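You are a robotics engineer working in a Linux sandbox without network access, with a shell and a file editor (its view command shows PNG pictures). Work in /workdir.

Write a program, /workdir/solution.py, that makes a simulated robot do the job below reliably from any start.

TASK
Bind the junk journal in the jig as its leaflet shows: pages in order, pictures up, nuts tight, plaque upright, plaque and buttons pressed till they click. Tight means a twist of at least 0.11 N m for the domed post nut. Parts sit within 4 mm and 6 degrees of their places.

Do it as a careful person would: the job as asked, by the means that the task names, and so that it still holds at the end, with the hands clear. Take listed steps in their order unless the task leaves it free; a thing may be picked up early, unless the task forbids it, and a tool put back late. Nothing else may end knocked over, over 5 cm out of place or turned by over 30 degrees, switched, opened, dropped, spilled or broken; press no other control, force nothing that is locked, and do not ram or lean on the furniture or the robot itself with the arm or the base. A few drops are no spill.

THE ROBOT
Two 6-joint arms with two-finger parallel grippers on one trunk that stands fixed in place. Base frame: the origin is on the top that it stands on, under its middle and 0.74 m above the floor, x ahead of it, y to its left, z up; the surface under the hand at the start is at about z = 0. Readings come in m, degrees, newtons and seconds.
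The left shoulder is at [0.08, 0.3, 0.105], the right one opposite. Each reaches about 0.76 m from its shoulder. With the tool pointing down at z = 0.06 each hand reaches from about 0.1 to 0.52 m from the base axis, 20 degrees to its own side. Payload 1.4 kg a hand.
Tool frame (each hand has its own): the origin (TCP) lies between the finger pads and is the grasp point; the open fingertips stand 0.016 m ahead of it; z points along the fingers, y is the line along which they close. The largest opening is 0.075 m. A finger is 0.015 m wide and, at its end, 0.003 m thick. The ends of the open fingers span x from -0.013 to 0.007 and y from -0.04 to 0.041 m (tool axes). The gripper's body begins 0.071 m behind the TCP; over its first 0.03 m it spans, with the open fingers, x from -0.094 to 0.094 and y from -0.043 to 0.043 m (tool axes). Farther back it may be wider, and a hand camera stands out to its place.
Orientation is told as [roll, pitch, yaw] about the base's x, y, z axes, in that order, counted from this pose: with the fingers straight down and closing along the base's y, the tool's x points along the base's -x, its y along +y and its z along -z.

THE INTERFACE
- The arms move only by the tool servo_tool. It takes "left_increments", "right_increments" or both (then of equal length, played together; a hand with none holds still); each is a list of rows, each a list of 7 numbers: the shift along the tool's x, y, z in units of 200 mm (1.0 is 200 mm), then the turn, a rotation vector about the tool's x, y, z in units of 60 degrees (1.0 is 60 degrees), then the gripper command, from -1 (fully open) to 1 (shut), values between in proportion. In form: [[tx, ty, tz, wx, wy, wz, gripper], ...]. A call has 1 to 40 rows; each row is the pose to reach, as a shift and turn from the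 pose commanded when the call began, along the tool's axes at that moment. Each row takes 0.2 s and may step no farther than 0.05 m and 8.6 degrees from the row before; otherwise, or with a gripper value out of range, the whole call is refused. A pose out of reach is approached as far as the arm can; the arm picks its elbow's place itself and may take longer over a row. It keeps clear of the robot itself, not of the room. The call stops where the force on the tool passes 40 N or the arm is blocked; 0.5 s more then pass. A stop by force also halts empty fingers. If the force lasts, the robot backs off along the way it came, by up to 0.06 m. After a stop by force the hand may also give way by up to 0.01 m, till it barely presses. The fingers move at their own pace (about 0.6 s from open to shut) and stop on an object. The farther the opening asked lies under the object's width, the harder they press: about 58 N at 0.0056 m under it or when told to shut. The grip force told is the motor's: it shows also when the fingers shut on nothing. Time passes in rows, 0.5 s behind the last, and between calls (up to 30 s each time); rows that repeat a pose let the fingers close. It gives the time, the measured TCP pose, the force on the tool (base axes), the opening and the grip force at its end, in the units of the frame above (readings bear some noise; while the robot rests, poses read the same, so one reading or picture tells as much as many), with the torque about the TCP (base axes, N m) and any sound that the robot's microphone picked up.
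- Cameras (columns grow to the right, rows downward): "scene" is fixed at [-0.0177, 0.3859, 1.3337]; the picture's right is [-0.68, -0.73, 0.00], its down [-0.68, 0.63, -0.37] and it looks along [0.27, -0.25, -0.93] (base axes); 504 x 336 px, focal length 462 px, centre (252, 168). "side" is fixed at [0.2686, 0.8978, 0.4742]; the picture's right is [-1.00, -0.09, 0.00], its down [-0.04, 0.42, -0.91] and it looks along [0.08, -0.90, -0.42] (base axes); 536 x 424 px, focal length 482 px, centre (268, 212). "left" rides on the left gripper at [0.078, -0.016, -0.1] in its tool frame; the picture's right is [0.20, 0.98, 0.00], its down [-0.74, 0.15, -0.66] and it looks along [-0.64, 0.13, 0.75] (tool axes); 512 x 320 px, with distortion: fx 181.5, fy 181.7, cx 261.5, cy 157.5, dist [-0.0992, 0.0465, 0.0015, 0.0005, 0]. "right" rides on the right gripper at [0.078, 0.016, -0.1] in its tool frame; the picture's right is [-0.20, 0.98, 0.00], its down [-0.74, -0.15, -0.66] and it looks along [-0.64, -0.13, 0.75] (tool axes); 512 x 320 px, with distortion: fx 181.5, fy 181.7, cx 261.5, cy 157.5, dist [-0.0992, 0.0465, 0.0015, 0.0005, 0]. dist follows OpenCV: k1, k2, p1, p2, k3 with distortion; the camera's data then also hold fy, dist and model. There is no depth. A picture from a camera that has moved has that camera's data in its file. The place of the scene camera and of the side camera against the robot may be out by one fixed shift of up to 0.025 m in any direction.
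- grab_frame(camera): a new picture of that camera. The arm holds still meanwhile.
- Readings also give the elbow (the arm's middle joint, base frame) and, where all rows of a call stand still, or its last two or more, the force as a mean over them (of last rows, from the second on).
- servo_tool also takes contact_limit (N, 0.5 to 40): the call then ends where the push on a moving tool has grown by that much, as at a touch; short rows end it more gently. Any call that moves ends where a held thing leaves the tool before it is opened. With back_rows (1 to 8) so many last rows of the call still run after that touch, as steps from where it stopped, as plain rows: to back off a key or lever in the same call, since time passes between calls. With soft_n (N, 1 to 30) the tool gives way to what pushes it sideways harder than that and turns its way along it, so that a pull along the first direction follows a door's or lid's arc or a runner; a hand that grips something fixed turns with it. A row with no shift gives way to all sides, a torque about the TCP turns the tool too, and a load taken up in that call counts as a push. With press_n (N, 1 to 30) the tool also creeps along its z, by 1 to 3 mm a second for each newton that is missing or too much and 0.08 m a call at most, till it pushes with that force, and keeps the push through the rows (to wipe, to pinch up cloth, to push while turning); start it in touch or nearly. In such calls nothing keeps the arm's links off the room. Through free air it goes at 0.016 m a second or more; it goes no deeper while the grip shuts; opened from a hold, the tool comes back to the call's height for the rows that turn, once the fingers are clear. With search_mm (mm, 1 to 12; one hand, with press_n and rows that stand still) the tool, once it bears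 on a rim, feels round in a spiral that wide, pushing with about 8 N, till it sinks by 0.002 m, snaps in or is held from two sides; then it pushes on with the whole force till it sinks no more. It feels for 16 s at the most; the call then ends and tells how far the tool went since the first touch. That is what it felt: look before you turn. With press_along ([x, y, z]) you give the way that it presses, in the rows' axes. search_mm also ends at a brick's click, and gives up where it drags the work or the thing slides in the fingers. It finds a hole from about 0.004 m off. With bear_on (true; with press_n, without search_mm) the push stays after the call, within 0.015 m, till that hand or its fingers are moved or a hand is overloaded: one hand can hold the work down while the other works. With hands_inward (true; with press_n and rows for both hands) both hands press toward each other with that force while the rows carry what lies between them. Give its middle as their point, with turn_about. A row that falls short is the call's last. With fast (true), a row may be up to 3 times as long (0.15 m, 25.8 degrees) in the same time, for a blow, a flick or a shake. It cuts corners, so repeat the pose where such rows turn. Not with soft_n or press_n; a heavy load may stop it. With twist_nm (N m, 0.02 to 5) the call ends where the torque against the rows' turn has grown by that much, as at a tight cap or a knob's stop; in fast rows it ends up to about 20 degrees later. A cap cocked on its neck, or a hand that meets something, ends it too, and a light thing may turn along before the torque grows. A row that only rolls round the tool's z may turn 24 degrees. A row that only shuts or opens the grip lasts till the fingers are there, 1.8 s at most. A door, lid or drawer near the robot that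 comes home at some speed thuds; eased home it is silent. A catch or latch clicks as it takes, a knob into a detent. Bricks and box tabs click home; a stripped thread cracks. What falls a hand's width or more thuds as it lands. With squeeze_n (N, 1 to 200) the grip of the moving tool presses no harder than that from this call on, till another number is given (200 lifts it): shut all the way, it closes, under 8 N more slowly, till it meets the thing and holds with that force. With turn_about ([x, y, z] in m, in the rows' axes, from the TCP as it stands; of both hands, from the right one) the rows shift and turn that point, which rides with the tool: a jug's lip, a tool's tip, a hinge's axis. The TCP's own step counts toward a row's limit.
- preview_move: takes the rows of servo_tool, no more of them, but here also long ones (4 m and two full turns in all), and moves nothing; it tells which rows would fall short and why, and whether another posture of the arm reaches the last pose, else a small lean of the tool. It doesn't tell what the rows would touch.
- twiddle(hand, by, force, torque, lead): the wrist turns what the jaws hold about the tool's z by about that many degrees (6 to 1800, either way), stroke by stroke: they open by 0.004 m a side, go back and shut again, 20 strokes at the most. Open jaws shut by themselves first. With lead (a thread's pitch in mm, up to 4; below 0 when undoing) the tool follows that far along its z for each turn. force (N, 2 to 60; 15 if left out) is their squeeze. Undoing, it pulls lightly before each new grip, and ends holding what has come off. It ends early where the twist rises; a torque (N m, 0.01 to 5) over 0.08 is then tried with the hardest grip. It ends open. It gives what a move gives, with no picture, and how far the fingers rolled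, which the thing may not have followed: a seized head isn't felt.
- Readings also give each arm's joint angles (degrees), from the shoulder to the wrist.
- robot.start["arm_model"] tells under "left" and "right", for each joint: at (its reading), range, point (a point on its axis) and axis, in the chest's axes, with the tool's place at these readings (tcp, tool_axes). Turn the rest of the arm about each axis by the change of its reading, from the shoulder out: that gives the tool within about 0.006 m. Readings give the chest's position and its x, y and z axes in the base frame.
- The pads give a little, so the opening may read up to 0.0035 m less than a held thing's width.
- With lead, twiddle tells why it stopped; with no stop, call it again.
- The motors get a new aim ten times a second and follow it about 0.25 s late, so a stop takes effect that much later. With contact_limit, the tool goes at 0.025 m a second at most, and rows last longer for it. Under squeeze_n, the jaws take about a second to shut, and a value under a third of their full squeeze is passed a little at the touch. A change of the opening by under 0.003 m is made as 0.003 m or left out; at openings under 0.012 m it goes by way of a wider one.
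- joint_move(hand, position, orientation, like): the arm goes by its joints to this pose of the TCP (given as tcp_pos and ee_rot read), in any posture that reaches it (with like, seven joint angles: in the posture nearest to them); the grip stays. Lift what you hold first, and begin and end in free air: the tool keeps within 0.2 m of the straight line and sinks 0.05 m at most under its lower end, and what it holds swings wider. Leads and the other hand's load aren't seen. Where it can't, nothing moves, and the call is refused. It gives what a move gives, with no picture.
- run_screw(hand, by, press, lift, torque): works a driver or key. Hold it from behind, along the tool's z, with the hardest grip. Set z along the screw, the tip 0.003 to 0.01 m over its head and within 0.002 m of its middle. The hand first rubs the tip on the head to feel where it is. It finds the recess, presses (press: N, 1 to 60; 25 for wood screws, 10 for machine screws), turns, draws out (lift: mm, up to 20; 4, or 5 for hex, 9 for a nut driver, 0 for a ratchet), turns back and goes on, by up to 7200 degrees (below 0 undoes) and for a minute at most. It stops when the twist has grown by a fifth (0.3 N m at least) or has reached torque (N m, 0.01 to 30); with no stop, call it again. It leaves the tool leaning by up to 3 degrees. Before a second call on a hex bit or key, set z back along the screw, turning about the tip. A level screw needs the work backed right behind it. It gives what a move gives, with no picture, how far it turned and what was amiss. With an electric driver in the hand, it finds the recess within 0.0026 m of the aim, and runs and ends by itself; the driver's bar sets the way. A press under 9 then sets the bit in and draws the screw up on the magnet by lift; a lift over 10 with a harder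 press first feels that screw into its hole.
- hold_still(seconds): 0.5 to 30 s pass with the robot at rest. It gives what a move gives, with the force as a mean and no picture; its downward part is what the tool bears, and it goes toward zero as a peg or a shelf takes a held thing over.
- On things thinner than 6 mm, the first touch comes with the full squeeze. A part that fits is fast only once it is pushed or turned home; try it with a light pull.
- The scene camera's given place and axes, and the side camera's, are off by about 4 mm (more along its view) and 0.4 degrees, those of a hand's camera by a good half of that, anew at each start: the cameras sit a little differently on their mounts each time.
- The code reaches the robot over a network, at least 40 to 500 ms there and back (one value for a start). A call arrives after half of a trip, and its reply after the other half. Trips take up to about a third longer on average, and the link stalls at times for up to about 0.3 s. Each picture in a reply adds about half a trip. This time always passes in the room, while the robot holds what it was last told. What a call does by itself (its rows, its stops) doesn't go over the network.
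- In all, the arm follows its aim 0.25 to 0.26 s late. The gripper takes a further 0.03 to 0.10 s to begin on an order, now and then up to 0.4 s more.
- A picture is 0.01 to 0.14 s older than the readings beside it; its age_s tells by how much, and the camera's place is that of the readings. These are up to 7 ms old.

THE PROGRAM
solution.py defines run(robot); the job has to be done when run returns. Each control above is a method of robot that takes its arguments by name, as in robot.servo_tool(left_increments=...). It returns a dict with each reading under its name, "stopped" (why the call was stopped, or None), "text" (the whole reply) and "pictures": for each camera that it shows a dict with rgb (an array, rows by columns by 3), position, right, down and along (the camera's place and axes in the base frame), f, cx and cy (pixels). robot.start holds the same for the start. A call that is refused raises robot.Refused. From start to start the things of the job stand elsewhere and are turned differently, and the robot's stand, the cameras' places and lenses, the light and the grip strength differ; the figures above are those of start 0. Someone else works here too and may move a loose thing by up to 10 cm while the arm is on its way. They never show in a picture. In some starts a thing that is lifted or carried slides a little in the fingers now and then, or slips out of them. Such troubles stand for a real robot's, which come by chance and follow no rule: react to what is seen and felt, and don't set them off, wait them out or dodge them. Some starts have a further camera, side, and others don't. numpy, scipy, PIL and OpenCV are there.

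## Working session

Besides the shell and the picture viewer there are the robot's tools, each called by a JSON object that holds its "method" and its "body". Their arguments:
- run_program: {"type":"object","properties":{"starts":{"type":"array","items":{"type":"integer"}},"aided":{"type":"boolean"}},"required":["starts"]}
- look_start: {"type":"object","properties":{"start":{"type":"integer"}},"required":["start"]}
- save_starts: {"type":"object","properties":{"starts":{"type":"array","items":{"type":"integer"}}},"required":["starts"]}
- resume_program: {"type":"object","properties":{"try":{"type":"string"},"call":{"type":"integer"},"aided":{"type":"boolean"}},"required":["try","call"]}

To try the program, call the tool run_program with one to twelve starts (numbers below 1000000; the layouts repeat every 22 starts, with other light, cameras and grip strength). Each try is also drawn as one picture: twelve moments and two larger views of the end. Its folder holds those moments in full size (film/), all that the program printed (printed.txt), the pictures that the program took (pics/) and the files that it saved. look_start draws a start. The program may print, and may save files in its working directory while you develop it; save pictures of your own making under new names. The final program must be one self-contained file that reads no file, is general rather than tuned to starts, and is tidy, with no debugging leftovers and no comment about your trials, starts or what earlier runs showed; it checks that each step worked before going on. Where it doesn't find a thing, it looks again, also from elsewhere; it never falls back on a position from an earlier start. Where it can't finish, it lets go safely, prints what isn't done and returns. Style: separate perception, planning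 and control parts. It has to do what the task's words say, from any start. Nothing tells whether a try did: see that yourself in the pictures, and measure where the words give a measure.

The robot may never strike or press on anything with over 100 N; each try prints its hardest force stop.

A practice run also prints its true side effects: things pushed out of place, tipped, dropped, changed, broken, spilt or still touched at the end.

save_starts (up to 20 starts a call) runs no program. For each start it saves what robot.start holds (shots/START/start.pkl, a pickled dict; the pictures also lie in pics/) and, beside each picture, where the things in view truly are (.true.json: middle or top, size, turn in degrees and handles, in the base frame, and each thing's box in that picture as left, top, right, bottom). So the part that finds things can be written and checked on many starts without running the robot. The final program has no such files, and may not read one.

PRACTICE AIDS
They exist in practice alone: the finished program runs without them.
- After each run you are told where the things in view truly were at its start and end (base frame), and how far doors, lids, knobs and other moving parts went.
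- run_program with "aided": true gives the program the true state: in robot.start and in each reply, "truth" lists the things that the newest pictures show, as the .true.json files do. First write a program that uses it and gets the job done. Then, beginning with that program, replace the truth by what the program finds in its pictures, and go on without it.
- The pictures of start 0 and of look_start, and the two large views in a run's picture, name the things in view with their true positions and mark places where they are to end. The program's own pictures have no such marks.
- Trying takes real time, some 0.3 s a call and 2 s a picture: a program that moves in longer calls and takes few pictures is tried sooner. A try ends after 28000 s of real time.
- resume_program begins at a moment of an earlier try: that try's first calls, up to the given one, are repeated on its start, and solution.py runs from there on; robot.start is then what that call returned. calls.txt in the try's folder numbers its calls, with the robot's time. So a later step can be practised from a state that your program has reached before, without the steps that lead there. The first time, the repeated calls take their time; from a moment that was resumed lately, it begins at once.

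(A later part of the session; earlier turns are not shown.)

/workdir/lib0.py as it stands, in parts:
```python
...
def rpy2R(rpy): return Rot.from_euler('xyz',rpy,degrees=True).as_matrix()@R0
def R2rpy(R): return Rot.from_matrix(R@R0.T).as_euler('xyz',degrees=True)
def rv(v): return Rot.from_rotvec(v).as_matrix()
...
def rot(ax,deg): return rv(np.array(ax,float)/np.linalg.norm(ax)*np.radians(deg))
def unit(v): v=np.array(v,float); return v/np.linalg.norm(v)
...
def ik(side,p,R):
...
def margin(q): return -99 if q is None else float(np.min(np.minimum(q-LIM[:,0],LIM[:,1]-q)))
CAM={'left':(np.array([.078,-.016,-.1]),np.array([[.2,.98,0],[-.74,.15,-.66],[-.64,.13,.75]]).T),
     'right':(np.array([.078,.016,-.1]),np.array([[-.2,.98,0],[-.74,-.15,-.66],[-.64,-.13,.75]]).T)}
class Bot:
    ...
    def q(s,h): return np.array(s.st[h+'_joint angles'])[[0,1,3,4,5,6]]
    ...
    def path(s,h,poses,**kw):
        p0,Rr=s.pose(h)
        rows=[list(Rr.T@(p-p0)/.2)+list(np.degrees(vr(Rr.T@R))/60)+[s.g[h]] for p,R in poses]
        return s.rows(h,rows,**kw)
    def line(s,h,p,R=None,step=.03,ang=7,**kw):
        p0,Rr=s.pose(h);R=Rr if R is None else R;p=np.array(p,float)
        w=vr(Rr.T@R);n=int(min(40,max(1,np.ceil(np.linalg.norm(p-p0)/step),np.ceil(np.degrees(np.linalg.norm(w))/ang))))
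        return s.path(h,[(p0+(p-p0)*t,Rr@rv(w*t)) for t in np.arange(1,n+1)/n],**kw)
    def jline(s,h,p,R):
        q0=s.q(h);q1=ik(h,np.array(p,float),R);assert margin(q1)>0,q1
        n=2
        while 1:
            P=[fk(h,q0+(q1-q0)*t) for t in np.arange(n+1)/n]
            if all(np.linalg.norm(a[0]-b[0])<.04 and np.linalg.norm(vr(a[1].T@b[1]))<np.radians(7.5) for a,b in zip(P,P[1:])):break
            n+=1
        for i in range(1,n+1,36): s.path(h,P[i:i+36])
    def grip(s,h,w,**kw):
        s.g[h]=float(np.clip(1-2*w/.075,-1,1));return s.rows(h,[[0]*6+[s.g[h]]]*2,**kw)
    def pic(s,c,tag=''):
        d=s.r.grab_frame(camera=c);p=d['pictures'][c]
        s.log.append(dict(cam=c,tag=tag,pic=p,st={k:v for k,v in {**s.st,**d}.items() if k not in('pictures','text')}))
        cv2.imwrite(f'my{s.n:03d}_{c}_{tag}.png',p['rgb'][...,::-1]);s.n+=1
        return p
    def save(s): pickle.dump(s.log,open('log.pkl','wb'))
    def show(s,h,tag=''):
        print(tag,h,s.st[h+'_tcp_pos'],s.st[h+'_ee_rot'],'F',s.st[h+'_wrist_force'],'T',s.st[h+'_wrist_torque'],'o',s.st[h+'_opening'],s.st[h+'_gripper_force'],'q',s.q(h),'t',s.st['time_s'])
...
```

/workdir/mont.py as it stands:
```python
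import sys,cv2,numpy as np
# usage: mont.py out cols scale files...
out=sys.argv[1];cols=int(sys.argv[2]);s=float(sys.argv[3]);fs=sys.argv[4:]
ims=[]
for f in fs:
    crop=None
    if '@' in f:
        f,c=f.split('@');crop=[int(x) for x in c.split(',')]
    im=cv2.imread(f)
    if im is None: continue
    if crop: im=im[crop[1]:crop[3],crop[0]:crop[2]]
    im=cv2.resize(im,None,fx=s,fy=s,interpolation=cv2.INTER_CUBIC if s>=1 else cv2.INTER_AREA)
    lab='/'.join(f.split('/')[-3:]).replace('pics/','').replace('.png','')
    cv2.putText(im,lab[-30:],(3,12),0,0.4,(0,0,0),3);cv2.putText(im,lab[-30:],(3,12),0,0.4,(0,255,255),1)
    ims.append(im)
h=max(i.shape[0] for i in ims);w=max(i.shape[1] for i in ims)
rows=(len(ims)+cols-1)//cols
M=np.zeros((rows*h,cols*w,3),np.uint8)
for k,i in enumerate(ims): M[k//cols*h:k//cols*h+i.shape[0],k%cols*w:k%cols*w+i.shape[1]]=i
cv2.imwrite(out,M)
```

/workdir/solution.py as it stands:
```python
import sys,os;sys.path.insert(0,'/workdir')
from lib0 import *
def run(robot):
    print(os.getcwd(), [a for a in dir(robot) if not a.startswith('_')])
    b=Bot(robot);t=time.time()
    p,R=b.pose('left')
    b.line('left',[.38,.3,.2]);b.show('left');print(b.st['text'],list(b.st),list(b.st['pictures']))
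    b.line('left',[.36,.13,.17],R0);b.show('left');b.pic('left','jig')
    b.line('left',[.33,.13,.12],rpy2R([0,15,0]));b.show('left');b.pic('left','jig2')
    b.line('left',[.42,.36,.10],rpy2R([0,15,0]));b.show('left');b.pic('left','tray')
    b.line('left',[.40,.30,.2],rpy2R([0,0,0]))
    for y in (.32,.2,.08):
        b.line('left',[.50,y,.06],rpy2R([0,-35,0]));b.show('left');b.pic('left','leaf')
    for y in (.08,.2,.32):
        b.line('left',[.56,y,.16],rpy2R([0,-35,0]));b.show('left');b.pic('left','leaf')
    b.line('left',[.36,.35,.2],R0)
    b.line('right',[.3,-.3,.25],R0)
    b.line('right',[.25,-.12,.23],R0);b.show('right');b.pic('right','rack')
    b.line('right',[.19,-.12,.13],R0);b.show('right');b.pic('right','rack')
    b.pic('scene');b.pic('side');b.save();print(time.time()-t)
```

View /workdir/v/a.png

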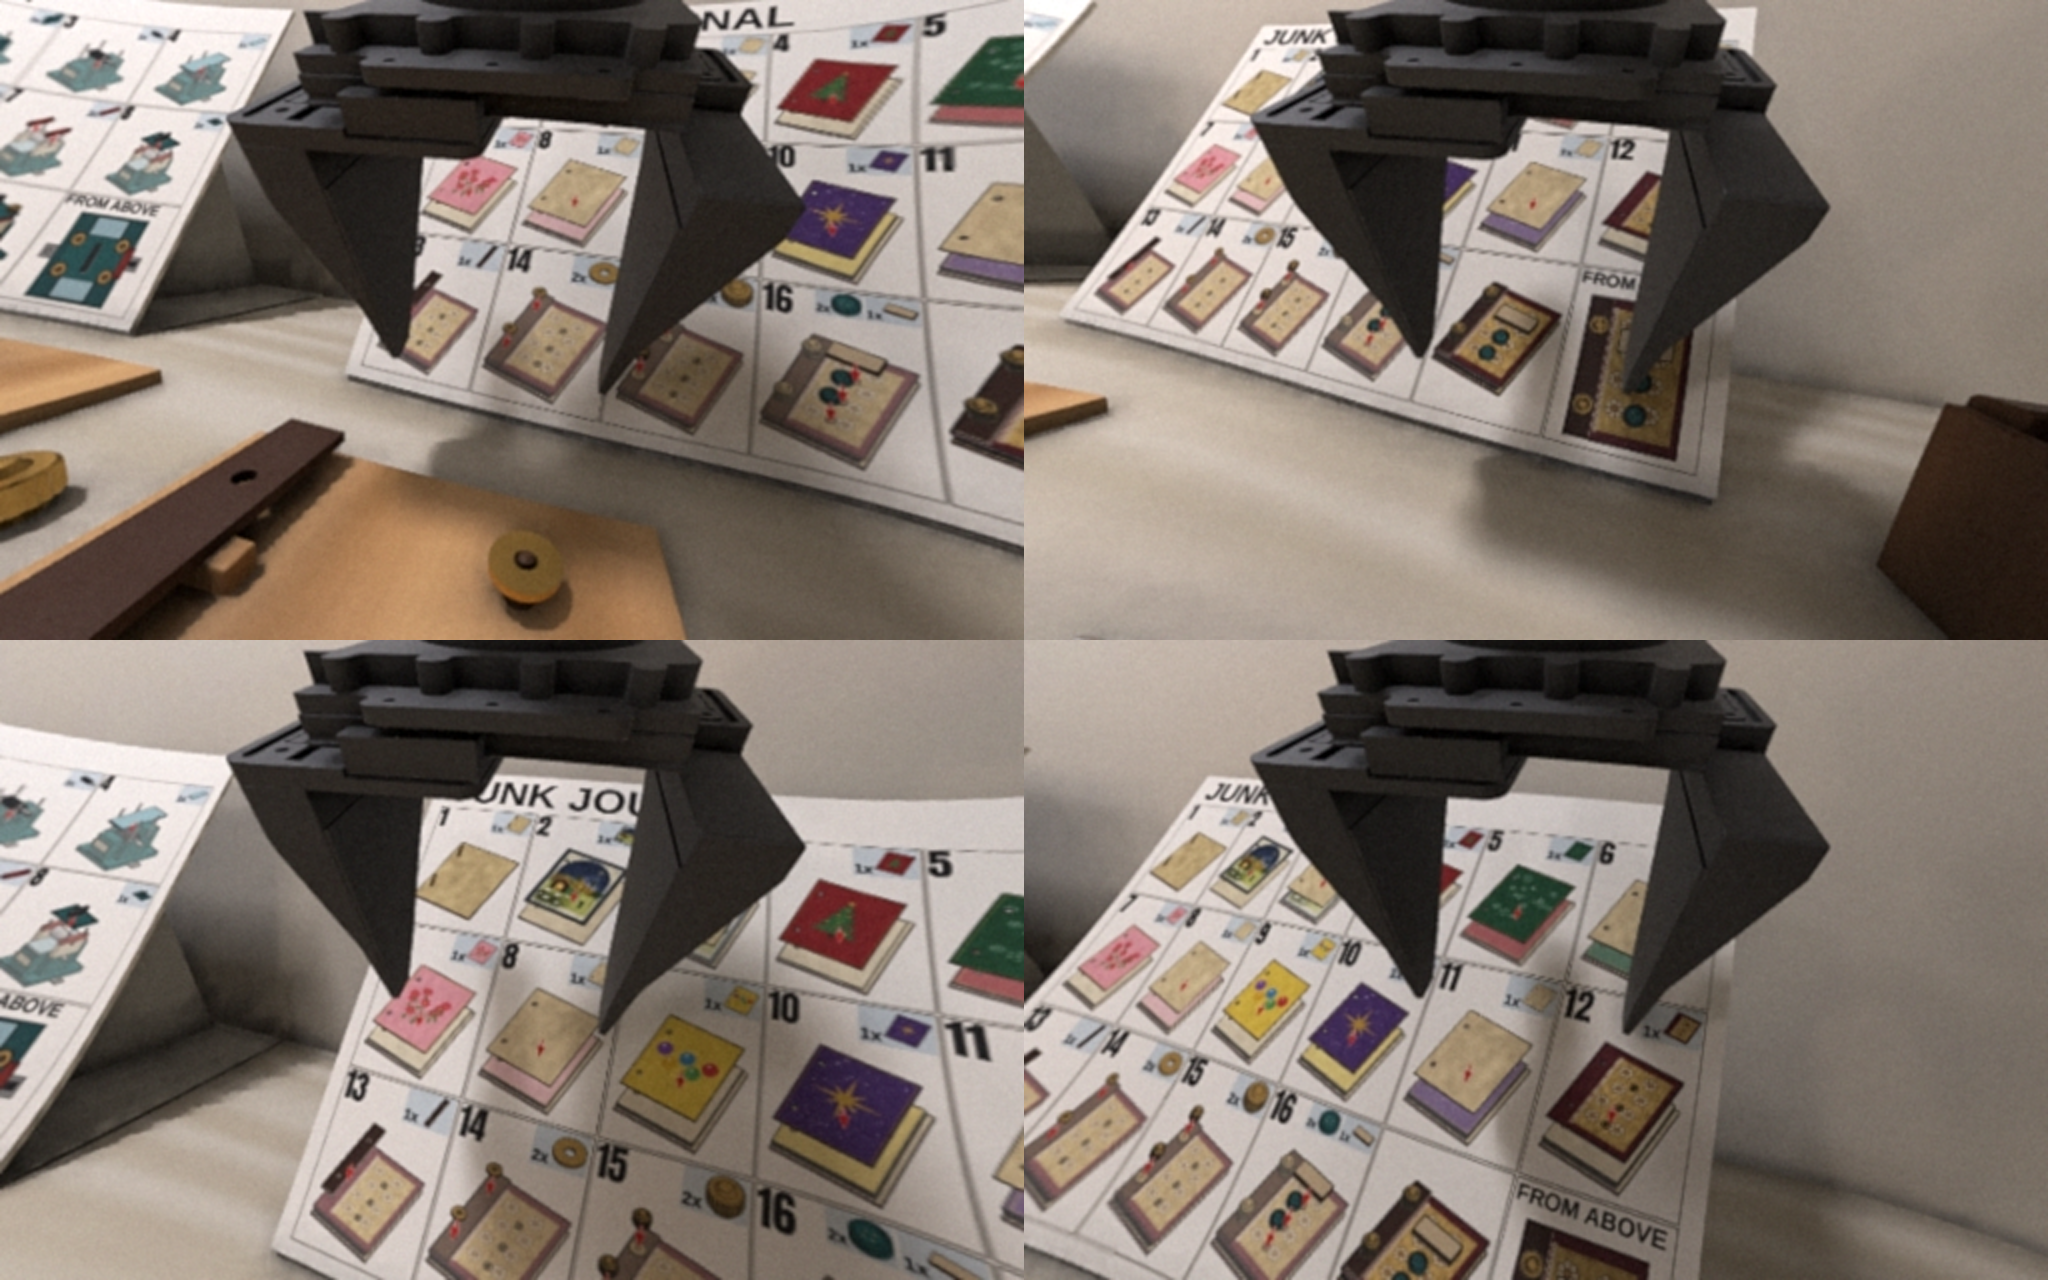

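View /workdir/v/b.png

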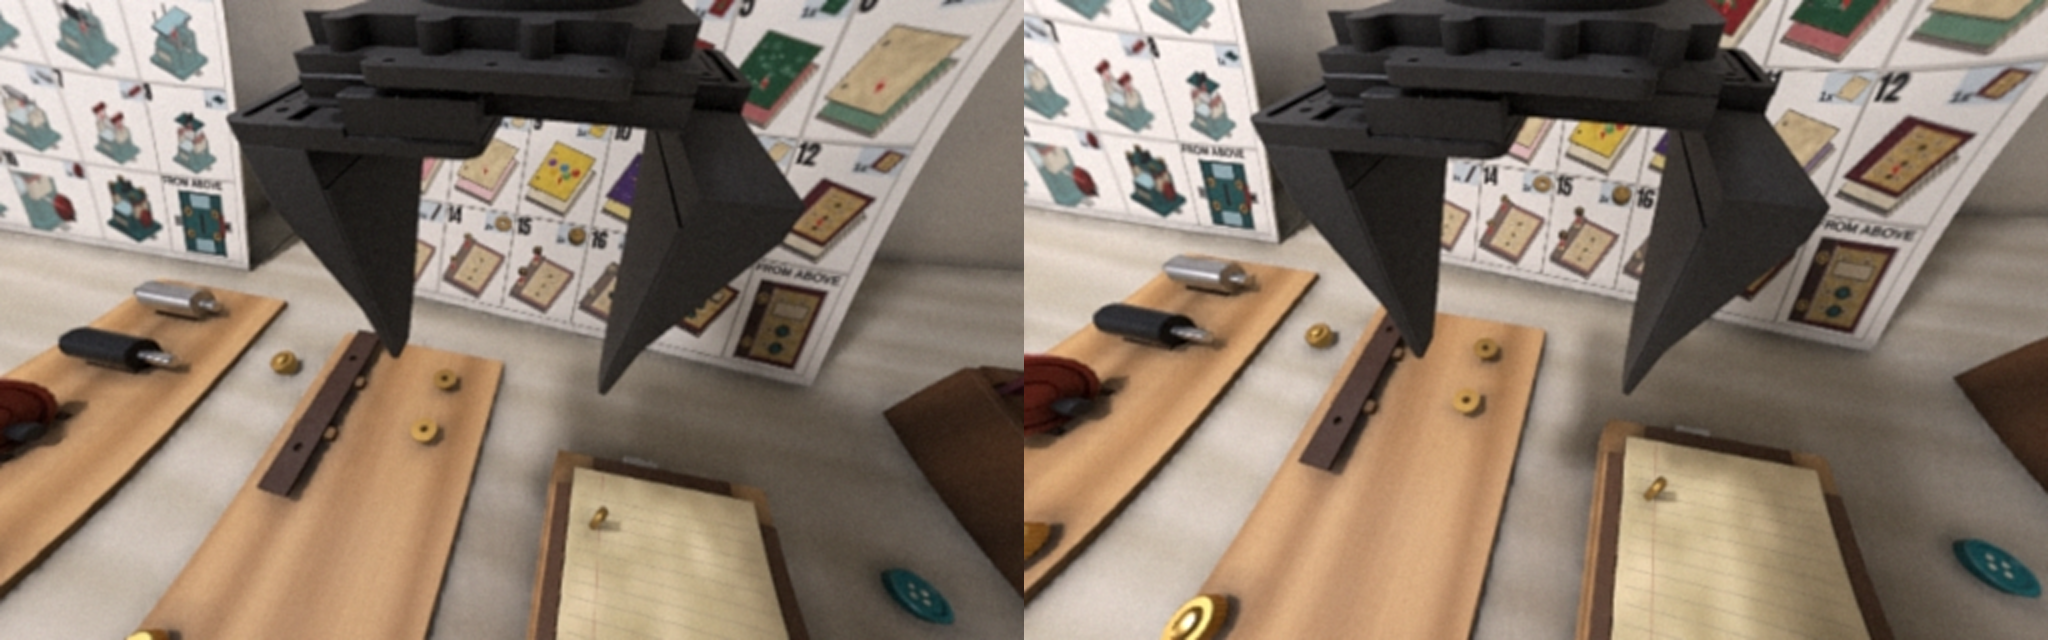

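```bash
cd /workdir
python3 mont.py v/a.png 3 1.25 shots/{0,1,7,8,14,15}/pics/000_side.png
```

```text
(no output)
```

View /workdir/v/a.png

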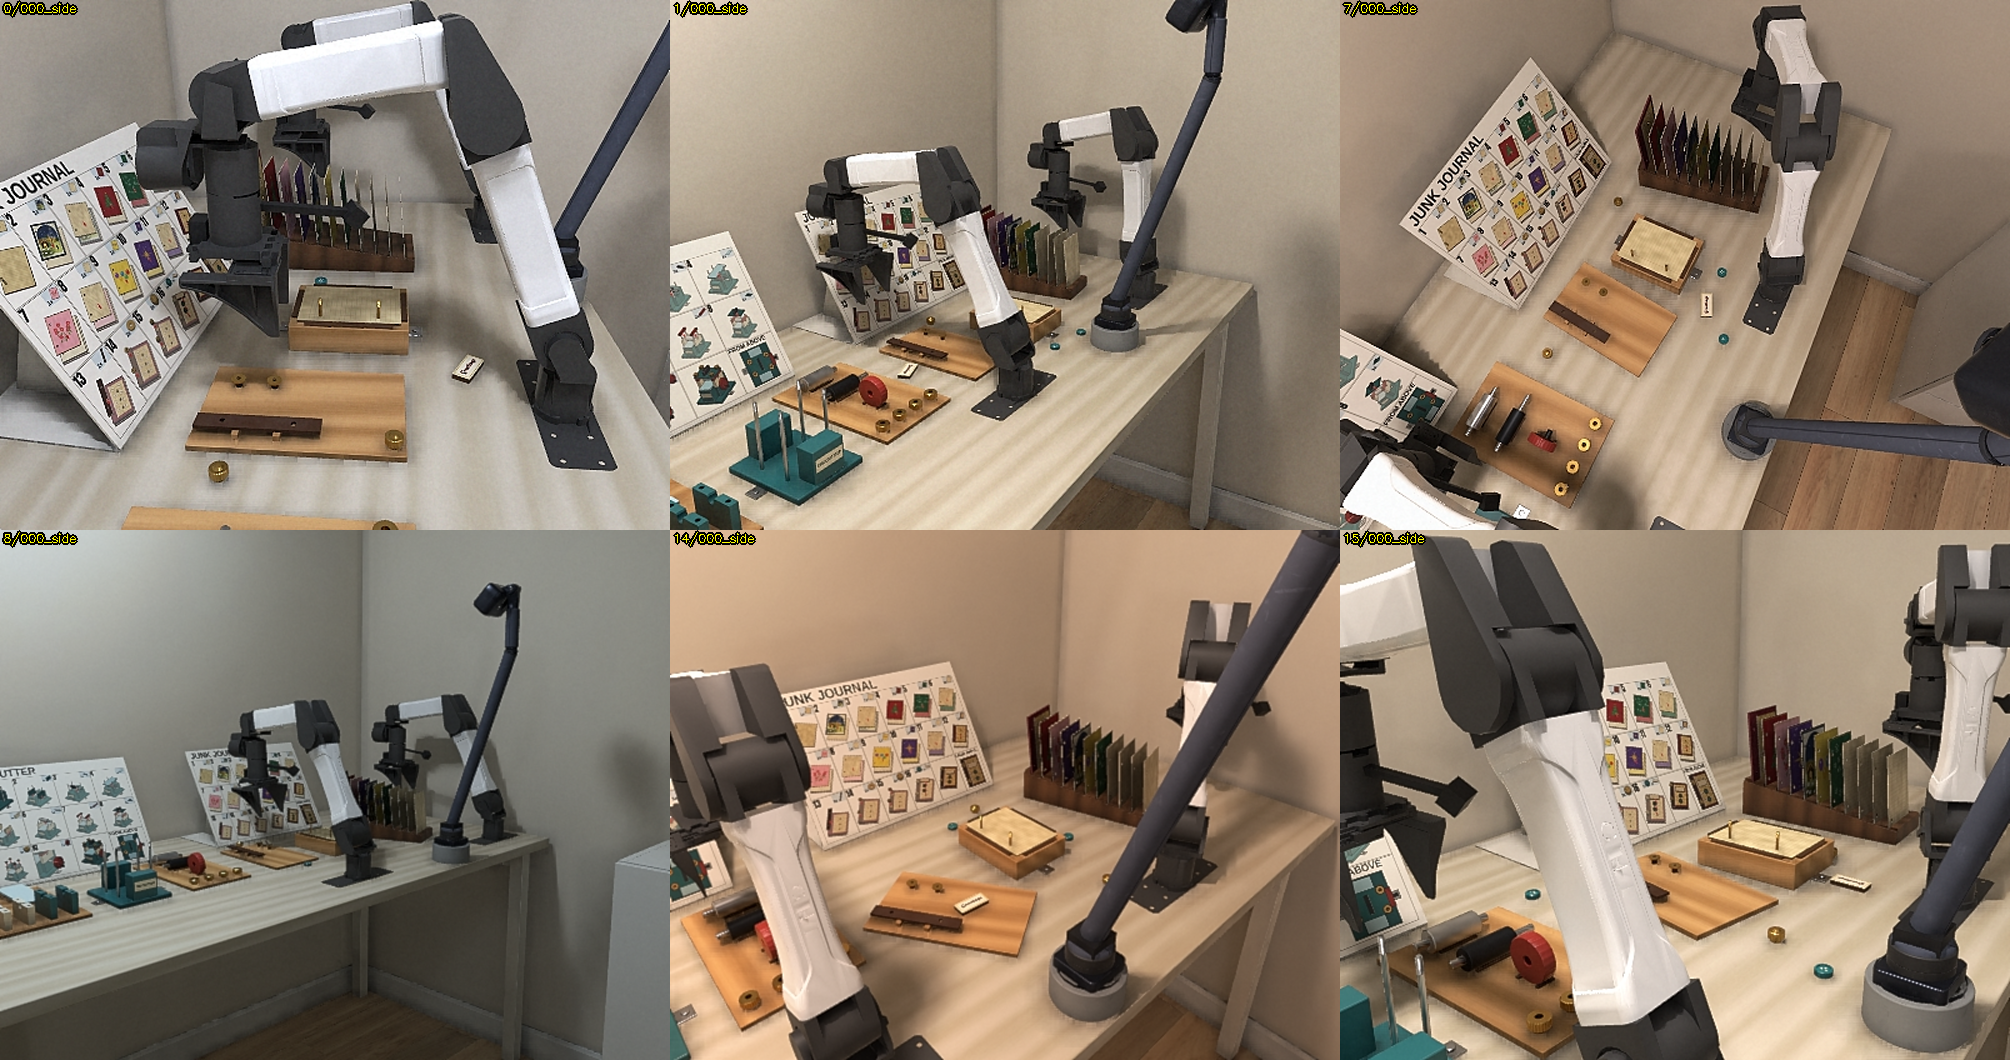

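```bash
cd /workdir; cat >> lib0.py <<'E'
def look(h,c,target,minz=.03,off=24,q0=None,prefer=None):
    """joint-feasible tool pose with camera at c and target `off` deg above the optical axis"""
    c=np.array(c,float);d=unit(np.array(target)-c);t,Rt=CAM[h];Rt=Rot.from_matrix(Rt).as_matrix()
    dt=Rt@[0,-np.sin(np.radians(off)),np.cos(np.radians(off))]
    Rb=Rot.align_vectors([d],[dt])[0].as_matrix();best=None
    for a in range(0,360,5):
        R=rot(d,a)@Rb;p=c-R@t;q=ik(h,p,R);m=margin(q)
        if m<4: continue
        pts=np.array([[0,.04,.016],[0,-.04,.016],[-.094,.045,-.05],[-.094,-.045,-.05],[.095,0,-.1]])@R.T+p
        if pts[:,2].min()<minz: continue
        sc=min(m,20)-abs(q[5])*.1
        if best is None or sc>best[0]: best=(sc,p,R,q)
    return best and best[1:3]
E
cat > solution.py <<'E'
import sys,os;sys.path.insert(0,'/workdir')
from lib0 import *
def run(robot):
    b=Bot(robot);t=time.time()
    def v(h,c,t,tag,**k):
        P=look(h,c,t,**k)
        if P is None: print('no',tag);return
        b.jline(h,*P);b.line(h,*P);b.show(h,tag);b.pic(h,tag)
    b.grip('left',0);b.pic('left','shut')
    b.jline('left',[.4,.25,.15],rpy2R([0,-10,0]))
    v('left',[.25,.135,.23],[.31,.135,.04],'jigtop',minz=.085)
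    v('left',[.22,.2,.2],[.31,.15,.04],'jig1',minz=.085)
    v('left',[.27,.26,.16],[.315,.165,.04],'jig2',minz=.08)
    v('left',[.29,.26,.10],[.315,.165,.05],'jig3',minz=.05)
    v('left',[.30,.25,.07],[.315,.165,.05],'jig4',minz=.04)
    b.jline('left',[.4,.25,.15],rpy2R([0,-10,0]))
    v('left',[.33,.33,.14],[.42,.35,.02],'tray',minz=.04)
    b.jline('left',[.4,.3,.15],rpy2R([0,-10,0]))
    b.grip('right',0)
    b.jline('right',[.45,-.3,.25],rpy2R([0,-40,0]))
    v('right',[.2,-.116,.33],[.33,-.116,.15],'rack0',minz=.21)
    v('right',[.13,-.14,.22],[.25,-.116,.08],'rack1',minz=.17)
    v('right',[.12,-.2,.17],[.25,-.116,.08],'rack2',minz=.17)
    b.pic('scene');b.save();print(time.time()-t)
E
cat > dry.py <<'E'
import sys,pickle,os,importlib.util,numpy as np
sys.path.insert(0,'/workdir')
from lib0 import *
class Fake:
    class Refused(Exception):pass
    def __init__(s,n): s.start=pickle.load(open(f'/workdir/shots/{n}/start.pkl','rb'));s.st=dict(s.start)
    def servo_tool(s,**k):
        s.st=dict(s.st)
        for h in('left','right'):
            r=k.get(h+'_increments')
            if not r: continue
            p,R=np.array(s.st[h+'_tcp_pos']),rpy2R(s.st[h+'_ee_rot'])
            for w in r:
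                p1=p+R@np.array(w[:3])*.2;R1=R@rv(np.radians(np.array(w[3:6])*60));q=ik(h,p1,R1)
                if margin(q)<0: print('  UNREACH',h,p1,q)
            s.st[h+'_tcp_pos']=list(np.round(p1,4).tolist());s.st[h+'_ee_rot']=np.round(R2rpy(R1),2).tolist();s.st[h+'_joint angles']=np.insert(q,2,0)
        return s.st
    def grab_frame(s,camera): return {'pictures':{camera:s.start['pictures'][camera]}}
    def hold_still(s,seconds): return s.st
os.makedirs('/tmp/dry',exist_ok=True);os.chdir('/tmp/dry')
import solution;solution.run(Fake(sys.argv[1]))
E
python3 dry.py 0 | cut -c1-200
```

```text
jigtop left [0.3194, 0.1657, 0.1271] [-11.9, 1.29, 27.62] F [-0.1, 0.0, -0.5] T [-0.02, 0.0, -0.01] o 0.0749 0.0 q [ 15.9848   3.3788 101.8424  67.4216  80.5333  44.3518] t 0.0
jig1 left [0.3151, 0.1602, 0.1244] [-4.61, -15.99, -27.13] F [-0.1, 0.0, -0.5] T [-0.02, 0.0, -0.01] o 0.0749 0.0 q [ 26.0868  -1.0912 105.3003  59.8792  85.1083  -1.0034] t 0.0
jig2 left [0.3299, 0.1643, 0.1] [-6.54, -24.36, -60.26] F [-0.1, 0.0, -0.5] T [-0.02, 0.0, -0.01] o 0.0749 0.0 q [ 20.5226   0.2456 110.1022  54.6593  69.5388 -38.4293] t 0.0
jig3 left [0.3494, 0.1489, 0.0785] [-34.43, -39.27, -41.75] F [-0.1, 0.0, -0.5] T [-0.02, 0.0, -0.01] o 0.0749 0.0 q [  8.3547   9.32   113.027   46.6055  40.5861 -40.9155] t 0.0
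jig4 left [0.3567, 0.1354, 0.0722] [-57.47, -42.02, -27.36] F [-0.1, 0.0, -0.5] T [-0.02, 0.0, -0.01] o 0.0749 0.0 q [  4.6892  19.9948 109.8772  49.0999  23.5502 -45.7769] t 0.0
tray left [0.4352, 0.3599, 0.0738] [-0.71, -20.69, 8.11] F [-0.1, 0.0, -0.5] T [-0.02, 0.0, -0.01] o 0.0749 0.0 q [-9.4436 14.9966 99.2561 45.0821 88.8211 -1.2439] t 0.0
rack0 right [0.2851, -0.1587, 0.2447] [31.88, -5.57, -50.98] F [0.6, 0.5, -0.8] T [-0.01, 0.01, 0.01] o 0.0749 0.1 q [ 19.6292 -22.7933 102.2412  68.68    84.4014  70.6109] t 0.0
no rack1
no rack2
0.18711018562316895
```

```bash
cd /workdir; python3 - <<'E'
s=open('solution.py').read()
s=s.replace("""    v('left',[.29,.26,.10],[.315,.165,.05],'jig3',minz=.05)
    v('left',[.30,.25,.07],[.315,.165,.05],'jig4',minz=.04)
""","""    v('left',[.29,.30,.13],[.315,.165,.05],'jig3',minz=.06)
    v('left',[.32,.30,.09],[.315,.165,.05],'jig4',minz=.06)
""")
s=s.replace("""    v('right',[.13,-.14,.22],[.25,-.116,.08],'rack1',minz=.17)
    v('right',[.12,-.2,.17],[.25,-.116,.08],'rack2',minz=.17)
""","""    v('right',[.15,-.1,.26],[.28,-.116,.1],'rack1',minz=.19,off=30)
    b.jline('left',[.45,.2,.25],rpy2R([0,-40,0]))
    v('left',[.2,.1,.16],[.3,-.1,.08],'rack2',minz=.1)
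    v('left',[.13,.05,.14],[.25,-.1,.08],'rack3',minz=.1)
""")
open('solution.py','w').write(s)
E
python3 dry.py 0 | cut -c1-200
```

```text
jigtop left [0.3194, 0.1657, 0.1271] [-11.9, 1.29, 27.62] F [-0.1, 0.0, -0.5] T [-0.02, 0.0, -0.01] o 0.0749 0.0 q [ 15.9848   3.3788 101.8424  67.4216  80.5333  44.3518] t 0.0
jig1 left [0.3151, 0.1602, 0.1244] [-4.61, -15.99, -27.13] F [-0.1, 0.0, -0.5] T [-0.02, 0.0, -0.01] o 0.0749 0.0 q [ 26.0868  -1.0912 105.3003  59.8792  85.1083  -1.0034] t 0.0
jig2 left [0.3299, 0.1643, 0.1] [-6.54, -24.36, -60.26] F [-0.1, 0.0, -0.5] T [-0.02, 0.0, -0.01] o 0.0749 0.0 q [ 20.5226   0.2456 110.1022  54.6593  69.5388 -38.4293] t 0.0
jig3 left [0.3426, 0.1874, 0.1001] [-35.17, -34.92, -43.95] F [-0.1, 0.0, -0.5] T [-0.02, 0.0, -0.01] o 0.0749 0.0 q [  2.6416  12.2094 103.5516  66.6894  42.1379 -53.7784] t 0.0
jig4 left [0.3244, 0.1727, 0.1001] [-2.03, -56.75, -93.61] F [-0.1, 0.0, -0.5] T [-0.02, 0.0, -0.01] o 0.0749 0.0 q [  2.7175   4.5679 114.4688  66.0067  33.3748 -94.7051] t 0.0
tray left [0.4352, 0.3599, 0.0738] [-0.71, -20.69, 8.11] F [-0.1, 0.0, -0.5] T [-0.02, 0.0, -0.01] o 0.0749 0.0 q [-9.4436 14.9966 99.2561 45.0821 88.8211 -1.2439] t 0.0
rack0 right [0.2851, -0.1587, 0.2447] [31.88, -5.57, -50.98] F [0.6, 0.5, -0.8] T [-0.01, 0.01, 0.01] o 0.0749 0.1 q [ 19.6292 -22.7933 102.2412  68.68    84.4014  70.6109] t 0.0
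rack1 right [0.2625, -0.1311, 0.2079] [5.92, -28.27, -12.72] F [0.6, 0.5, -0.8] T [-0.01, 0.01, 0.01] o 0.0749 0.1 q [ 45.1249 -12.8166  97.8623  73.8533 110.1145  52.5683] t 0.0
rack2 left [0.2718, -0.0057, 0.1609] [-17.73, -52.48, -48.97] F [-0.1, 0.0, -0.5] T [-0.02, 0.0, -0.01] o 0.0749 0.0 q [ 46.915  -12.7479 122.1493  18.5454  70.6408  -1.3277] t 0.0
rack3 left [0.2081, -0.0508, 0.1491] [19.93, -53.03, -74.87] F [-0.1, 0.0, -0.5] T [-0.02, 0.0, -0.01] o 0.0749 0.0 q [ 75.9386 -10.6486 123.8841  13.9767 110.7853   0.6894] t 0.0
0.23958206176757812
```

{"method": "run_program", "body": {"starts": [0]}}

```text
start 0: the program ran to its end; ended at 45 s after 39 calls; force stops 0; side effects: none; picture: runs/005_start0/film.png
truly, at the start (base frame, m): blue card page middle [0.396, -0.116, 0.098], turned -90.0 degrees; ledger page middle [0.243, -0.117, 0.074], turned -90.0 degrees; red card page middle [0.472, -0.116, 0.11], turned -90.0 degrees; green card page middle [0.345, -0.116, 0.09], turned -90.0 degrees; ledger page middle [0.268, -0.117, 0.078], turned -90.0 degrees; pink card page middle [0.447, -0.116, 0.106], turned -90.0 degrees; ledger page middle [0.294, -0.117, 0.082], turned -90.0 degrees; yellow card page middle [0.37, -0.116, 0.094], turned -90.0 degrees; purple card page middle [0.421, -0.116, 0.102], turned -90.0 degrees; ledger page middle [0.319, -0.117, 0.086], turned -90.0 degrees; front cover middle [0.496, -0.115, 0.117], turned -90.0 degrees; spine strip middle [0.41, 0.375, 0.018], turned -90.0 degrees; brass washer middle [0.45, 0.295, 0.018], turned 90.0 degrees; brass washer middle [0.405, 0.295, 0.018], turned 90.0 degrees; domed post nut middle [0.438, 0.44, 0.009], turned 126.0 degrees; snap button middle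 [0.284, 0.063, 0.004], turned -160.0 degrees
truly, at the end (base frame, m): blue card page middle [0.396, -0.116, 0.098], turned -90.0 degrees; ledger page middle [0.243, -0.117, 0.074], turned -90.0 degrees; red card page middle [0.472, -0.116, 0.11], turned -90.0 degrees; green card page middle [0.345, -0.116, 0.09], turned -90.0 degrees; ledger page middle [0.268, -0.117, 0.078], turned -90.0 degrees; pink card page middle [0.447, -0.116, 0.106], turned -90.0 degrees; ledger page middle [0.294, -0.117, 0.082], turned -90.0 degrees; yellow card page middle [0.37, -0.116, 0.094], turned -90.0 degrees; purple card page middle [0.421, -0.116, 0.102], turned -90.0 degrees; ledger page middle [0.319, -0.117, 0.086], turned -90.0 degrees; front cover middle [0.496, -0.115, 0.117], turned -90.0 degrees; spine strip middle [0.41, 0.375, 0.018], turned -90.0 degrees; brass washer middle [0.45, 0.295, 0.018], turned 90.0 degrees; brass washer middle [0.405, 0.295, 0.018], turned 90.0 degrees; domed post nut middle [0.438, 0.44, 0.009], turned 126.0 degrees; snap button middle [0.284, 0.063, 0.004], turned -160.0 degrees
jigtop left [0.3187, 0.1637, 0.1257] [-12.2, 1.3, 27.7] F [0.7, -0.3, -0.1] T [0.05, -0.02, 0.03] o 0.0 42.4 q [ 16.3   3.2 102.4  66.8  80.4  44.7] t 5.5
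jig1 left [0.3148, 0.1595, 0.1256] [-4.9, -16.3, -27.1] F [3.2, -1.3, 1.8] T [-0.05, 0.07, 0.0] o 0.0 42.2 q [ 26.1  -1.4 105.3  59.8  84.9  -1. ] t 9.0
jig2 left [0.3298, 0.1644, 0.0991] [-6.7, -24.3, -60.1] F [-0.2, -0.3, 2.4] T [0.05, 0.05, 0.01] o 0.0 42.2 q [ 20.4   0.4 110.1  54.7  69.4 -38.4] t 11.8
jig3 left [0.3445, 0.1886, 0.0983] [-34.7, -35.1, -44.6] F [-3.1, 0.7, -0.8] T [0.02, -0.04, -0.02] o 0.0 42.5 q [  2.5  12.6 103.4  66.6  42.3 -54.5] t 14.6
jig4 left [0.3238, 0.1715, 0.1018] [-1.7, -57.0, -93.8] F [1.9, 1.5, 0.2] T [0.05, 0.03, 0.03] o 0.0 42.9 q [  2.8   4.2 114.7  65.8  33.1 -94.5] t 17.7
tray left [0.4339, 0.3599, 0.0706] [-0.7, -20.2, 7.8] F [-0.2, -1.2, 0.3] T [0.03, 0.04, 0.07] o 0.0 42.5 q [-9.5 15.3 99.5 45.  88.7 -1.5] t 24.3
rack0 right [0.2839, -0.1582, 0.2441] [31.8, -5.3, -50.9] F [2.0, 0.3, 3.2] T [-0.02, -0.03, -0.02] o 0.0 44.4 q [ 19.7 -22.9 102.4  68.8  84.2  70.7] t 32.5
rack1 right [0.2616, -0.1313, 0.2073] [5.7, -28.2, -12.4] F [-0.5, -1.4, -3.4] T [0.11, -0.03, -0.03] o 0.0 44.5 q [ 45.3 -12.9  98.1  73.9 110.1  52.5] t 35.9
rack2 left [0.2718, -0.0067, 0.1601] [-16.9, -52.9, -50.2] F [0.5, 0.5, -0.5] T [-0.02, -0.01, 0.0] o 0.0 42.9 q [ 47.1 -12.7 122.4  18.   70.7  -1.9] t 41.4
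rack3 left [0.2067, -0.0507, 0.15] [19.8, -53.1, -75.0] F [0.7, -0.1, 2.4] T [0.05, 0.1, -0.04] o 0.0 42.1 q [ 76.2 -10.9 123.9  14.1 110.7   0.7] t 44.1
27.194638967514038
```

```bash
cd /workdir; R=runs/005_start0; python3 mont.py v/a.png 2 2 $R/my00{1,3,5,6}*; python3 mont.py v/b.png 2 2 $R/my00{7,8,9}* $R/my010*
```

```text
(no output)
```

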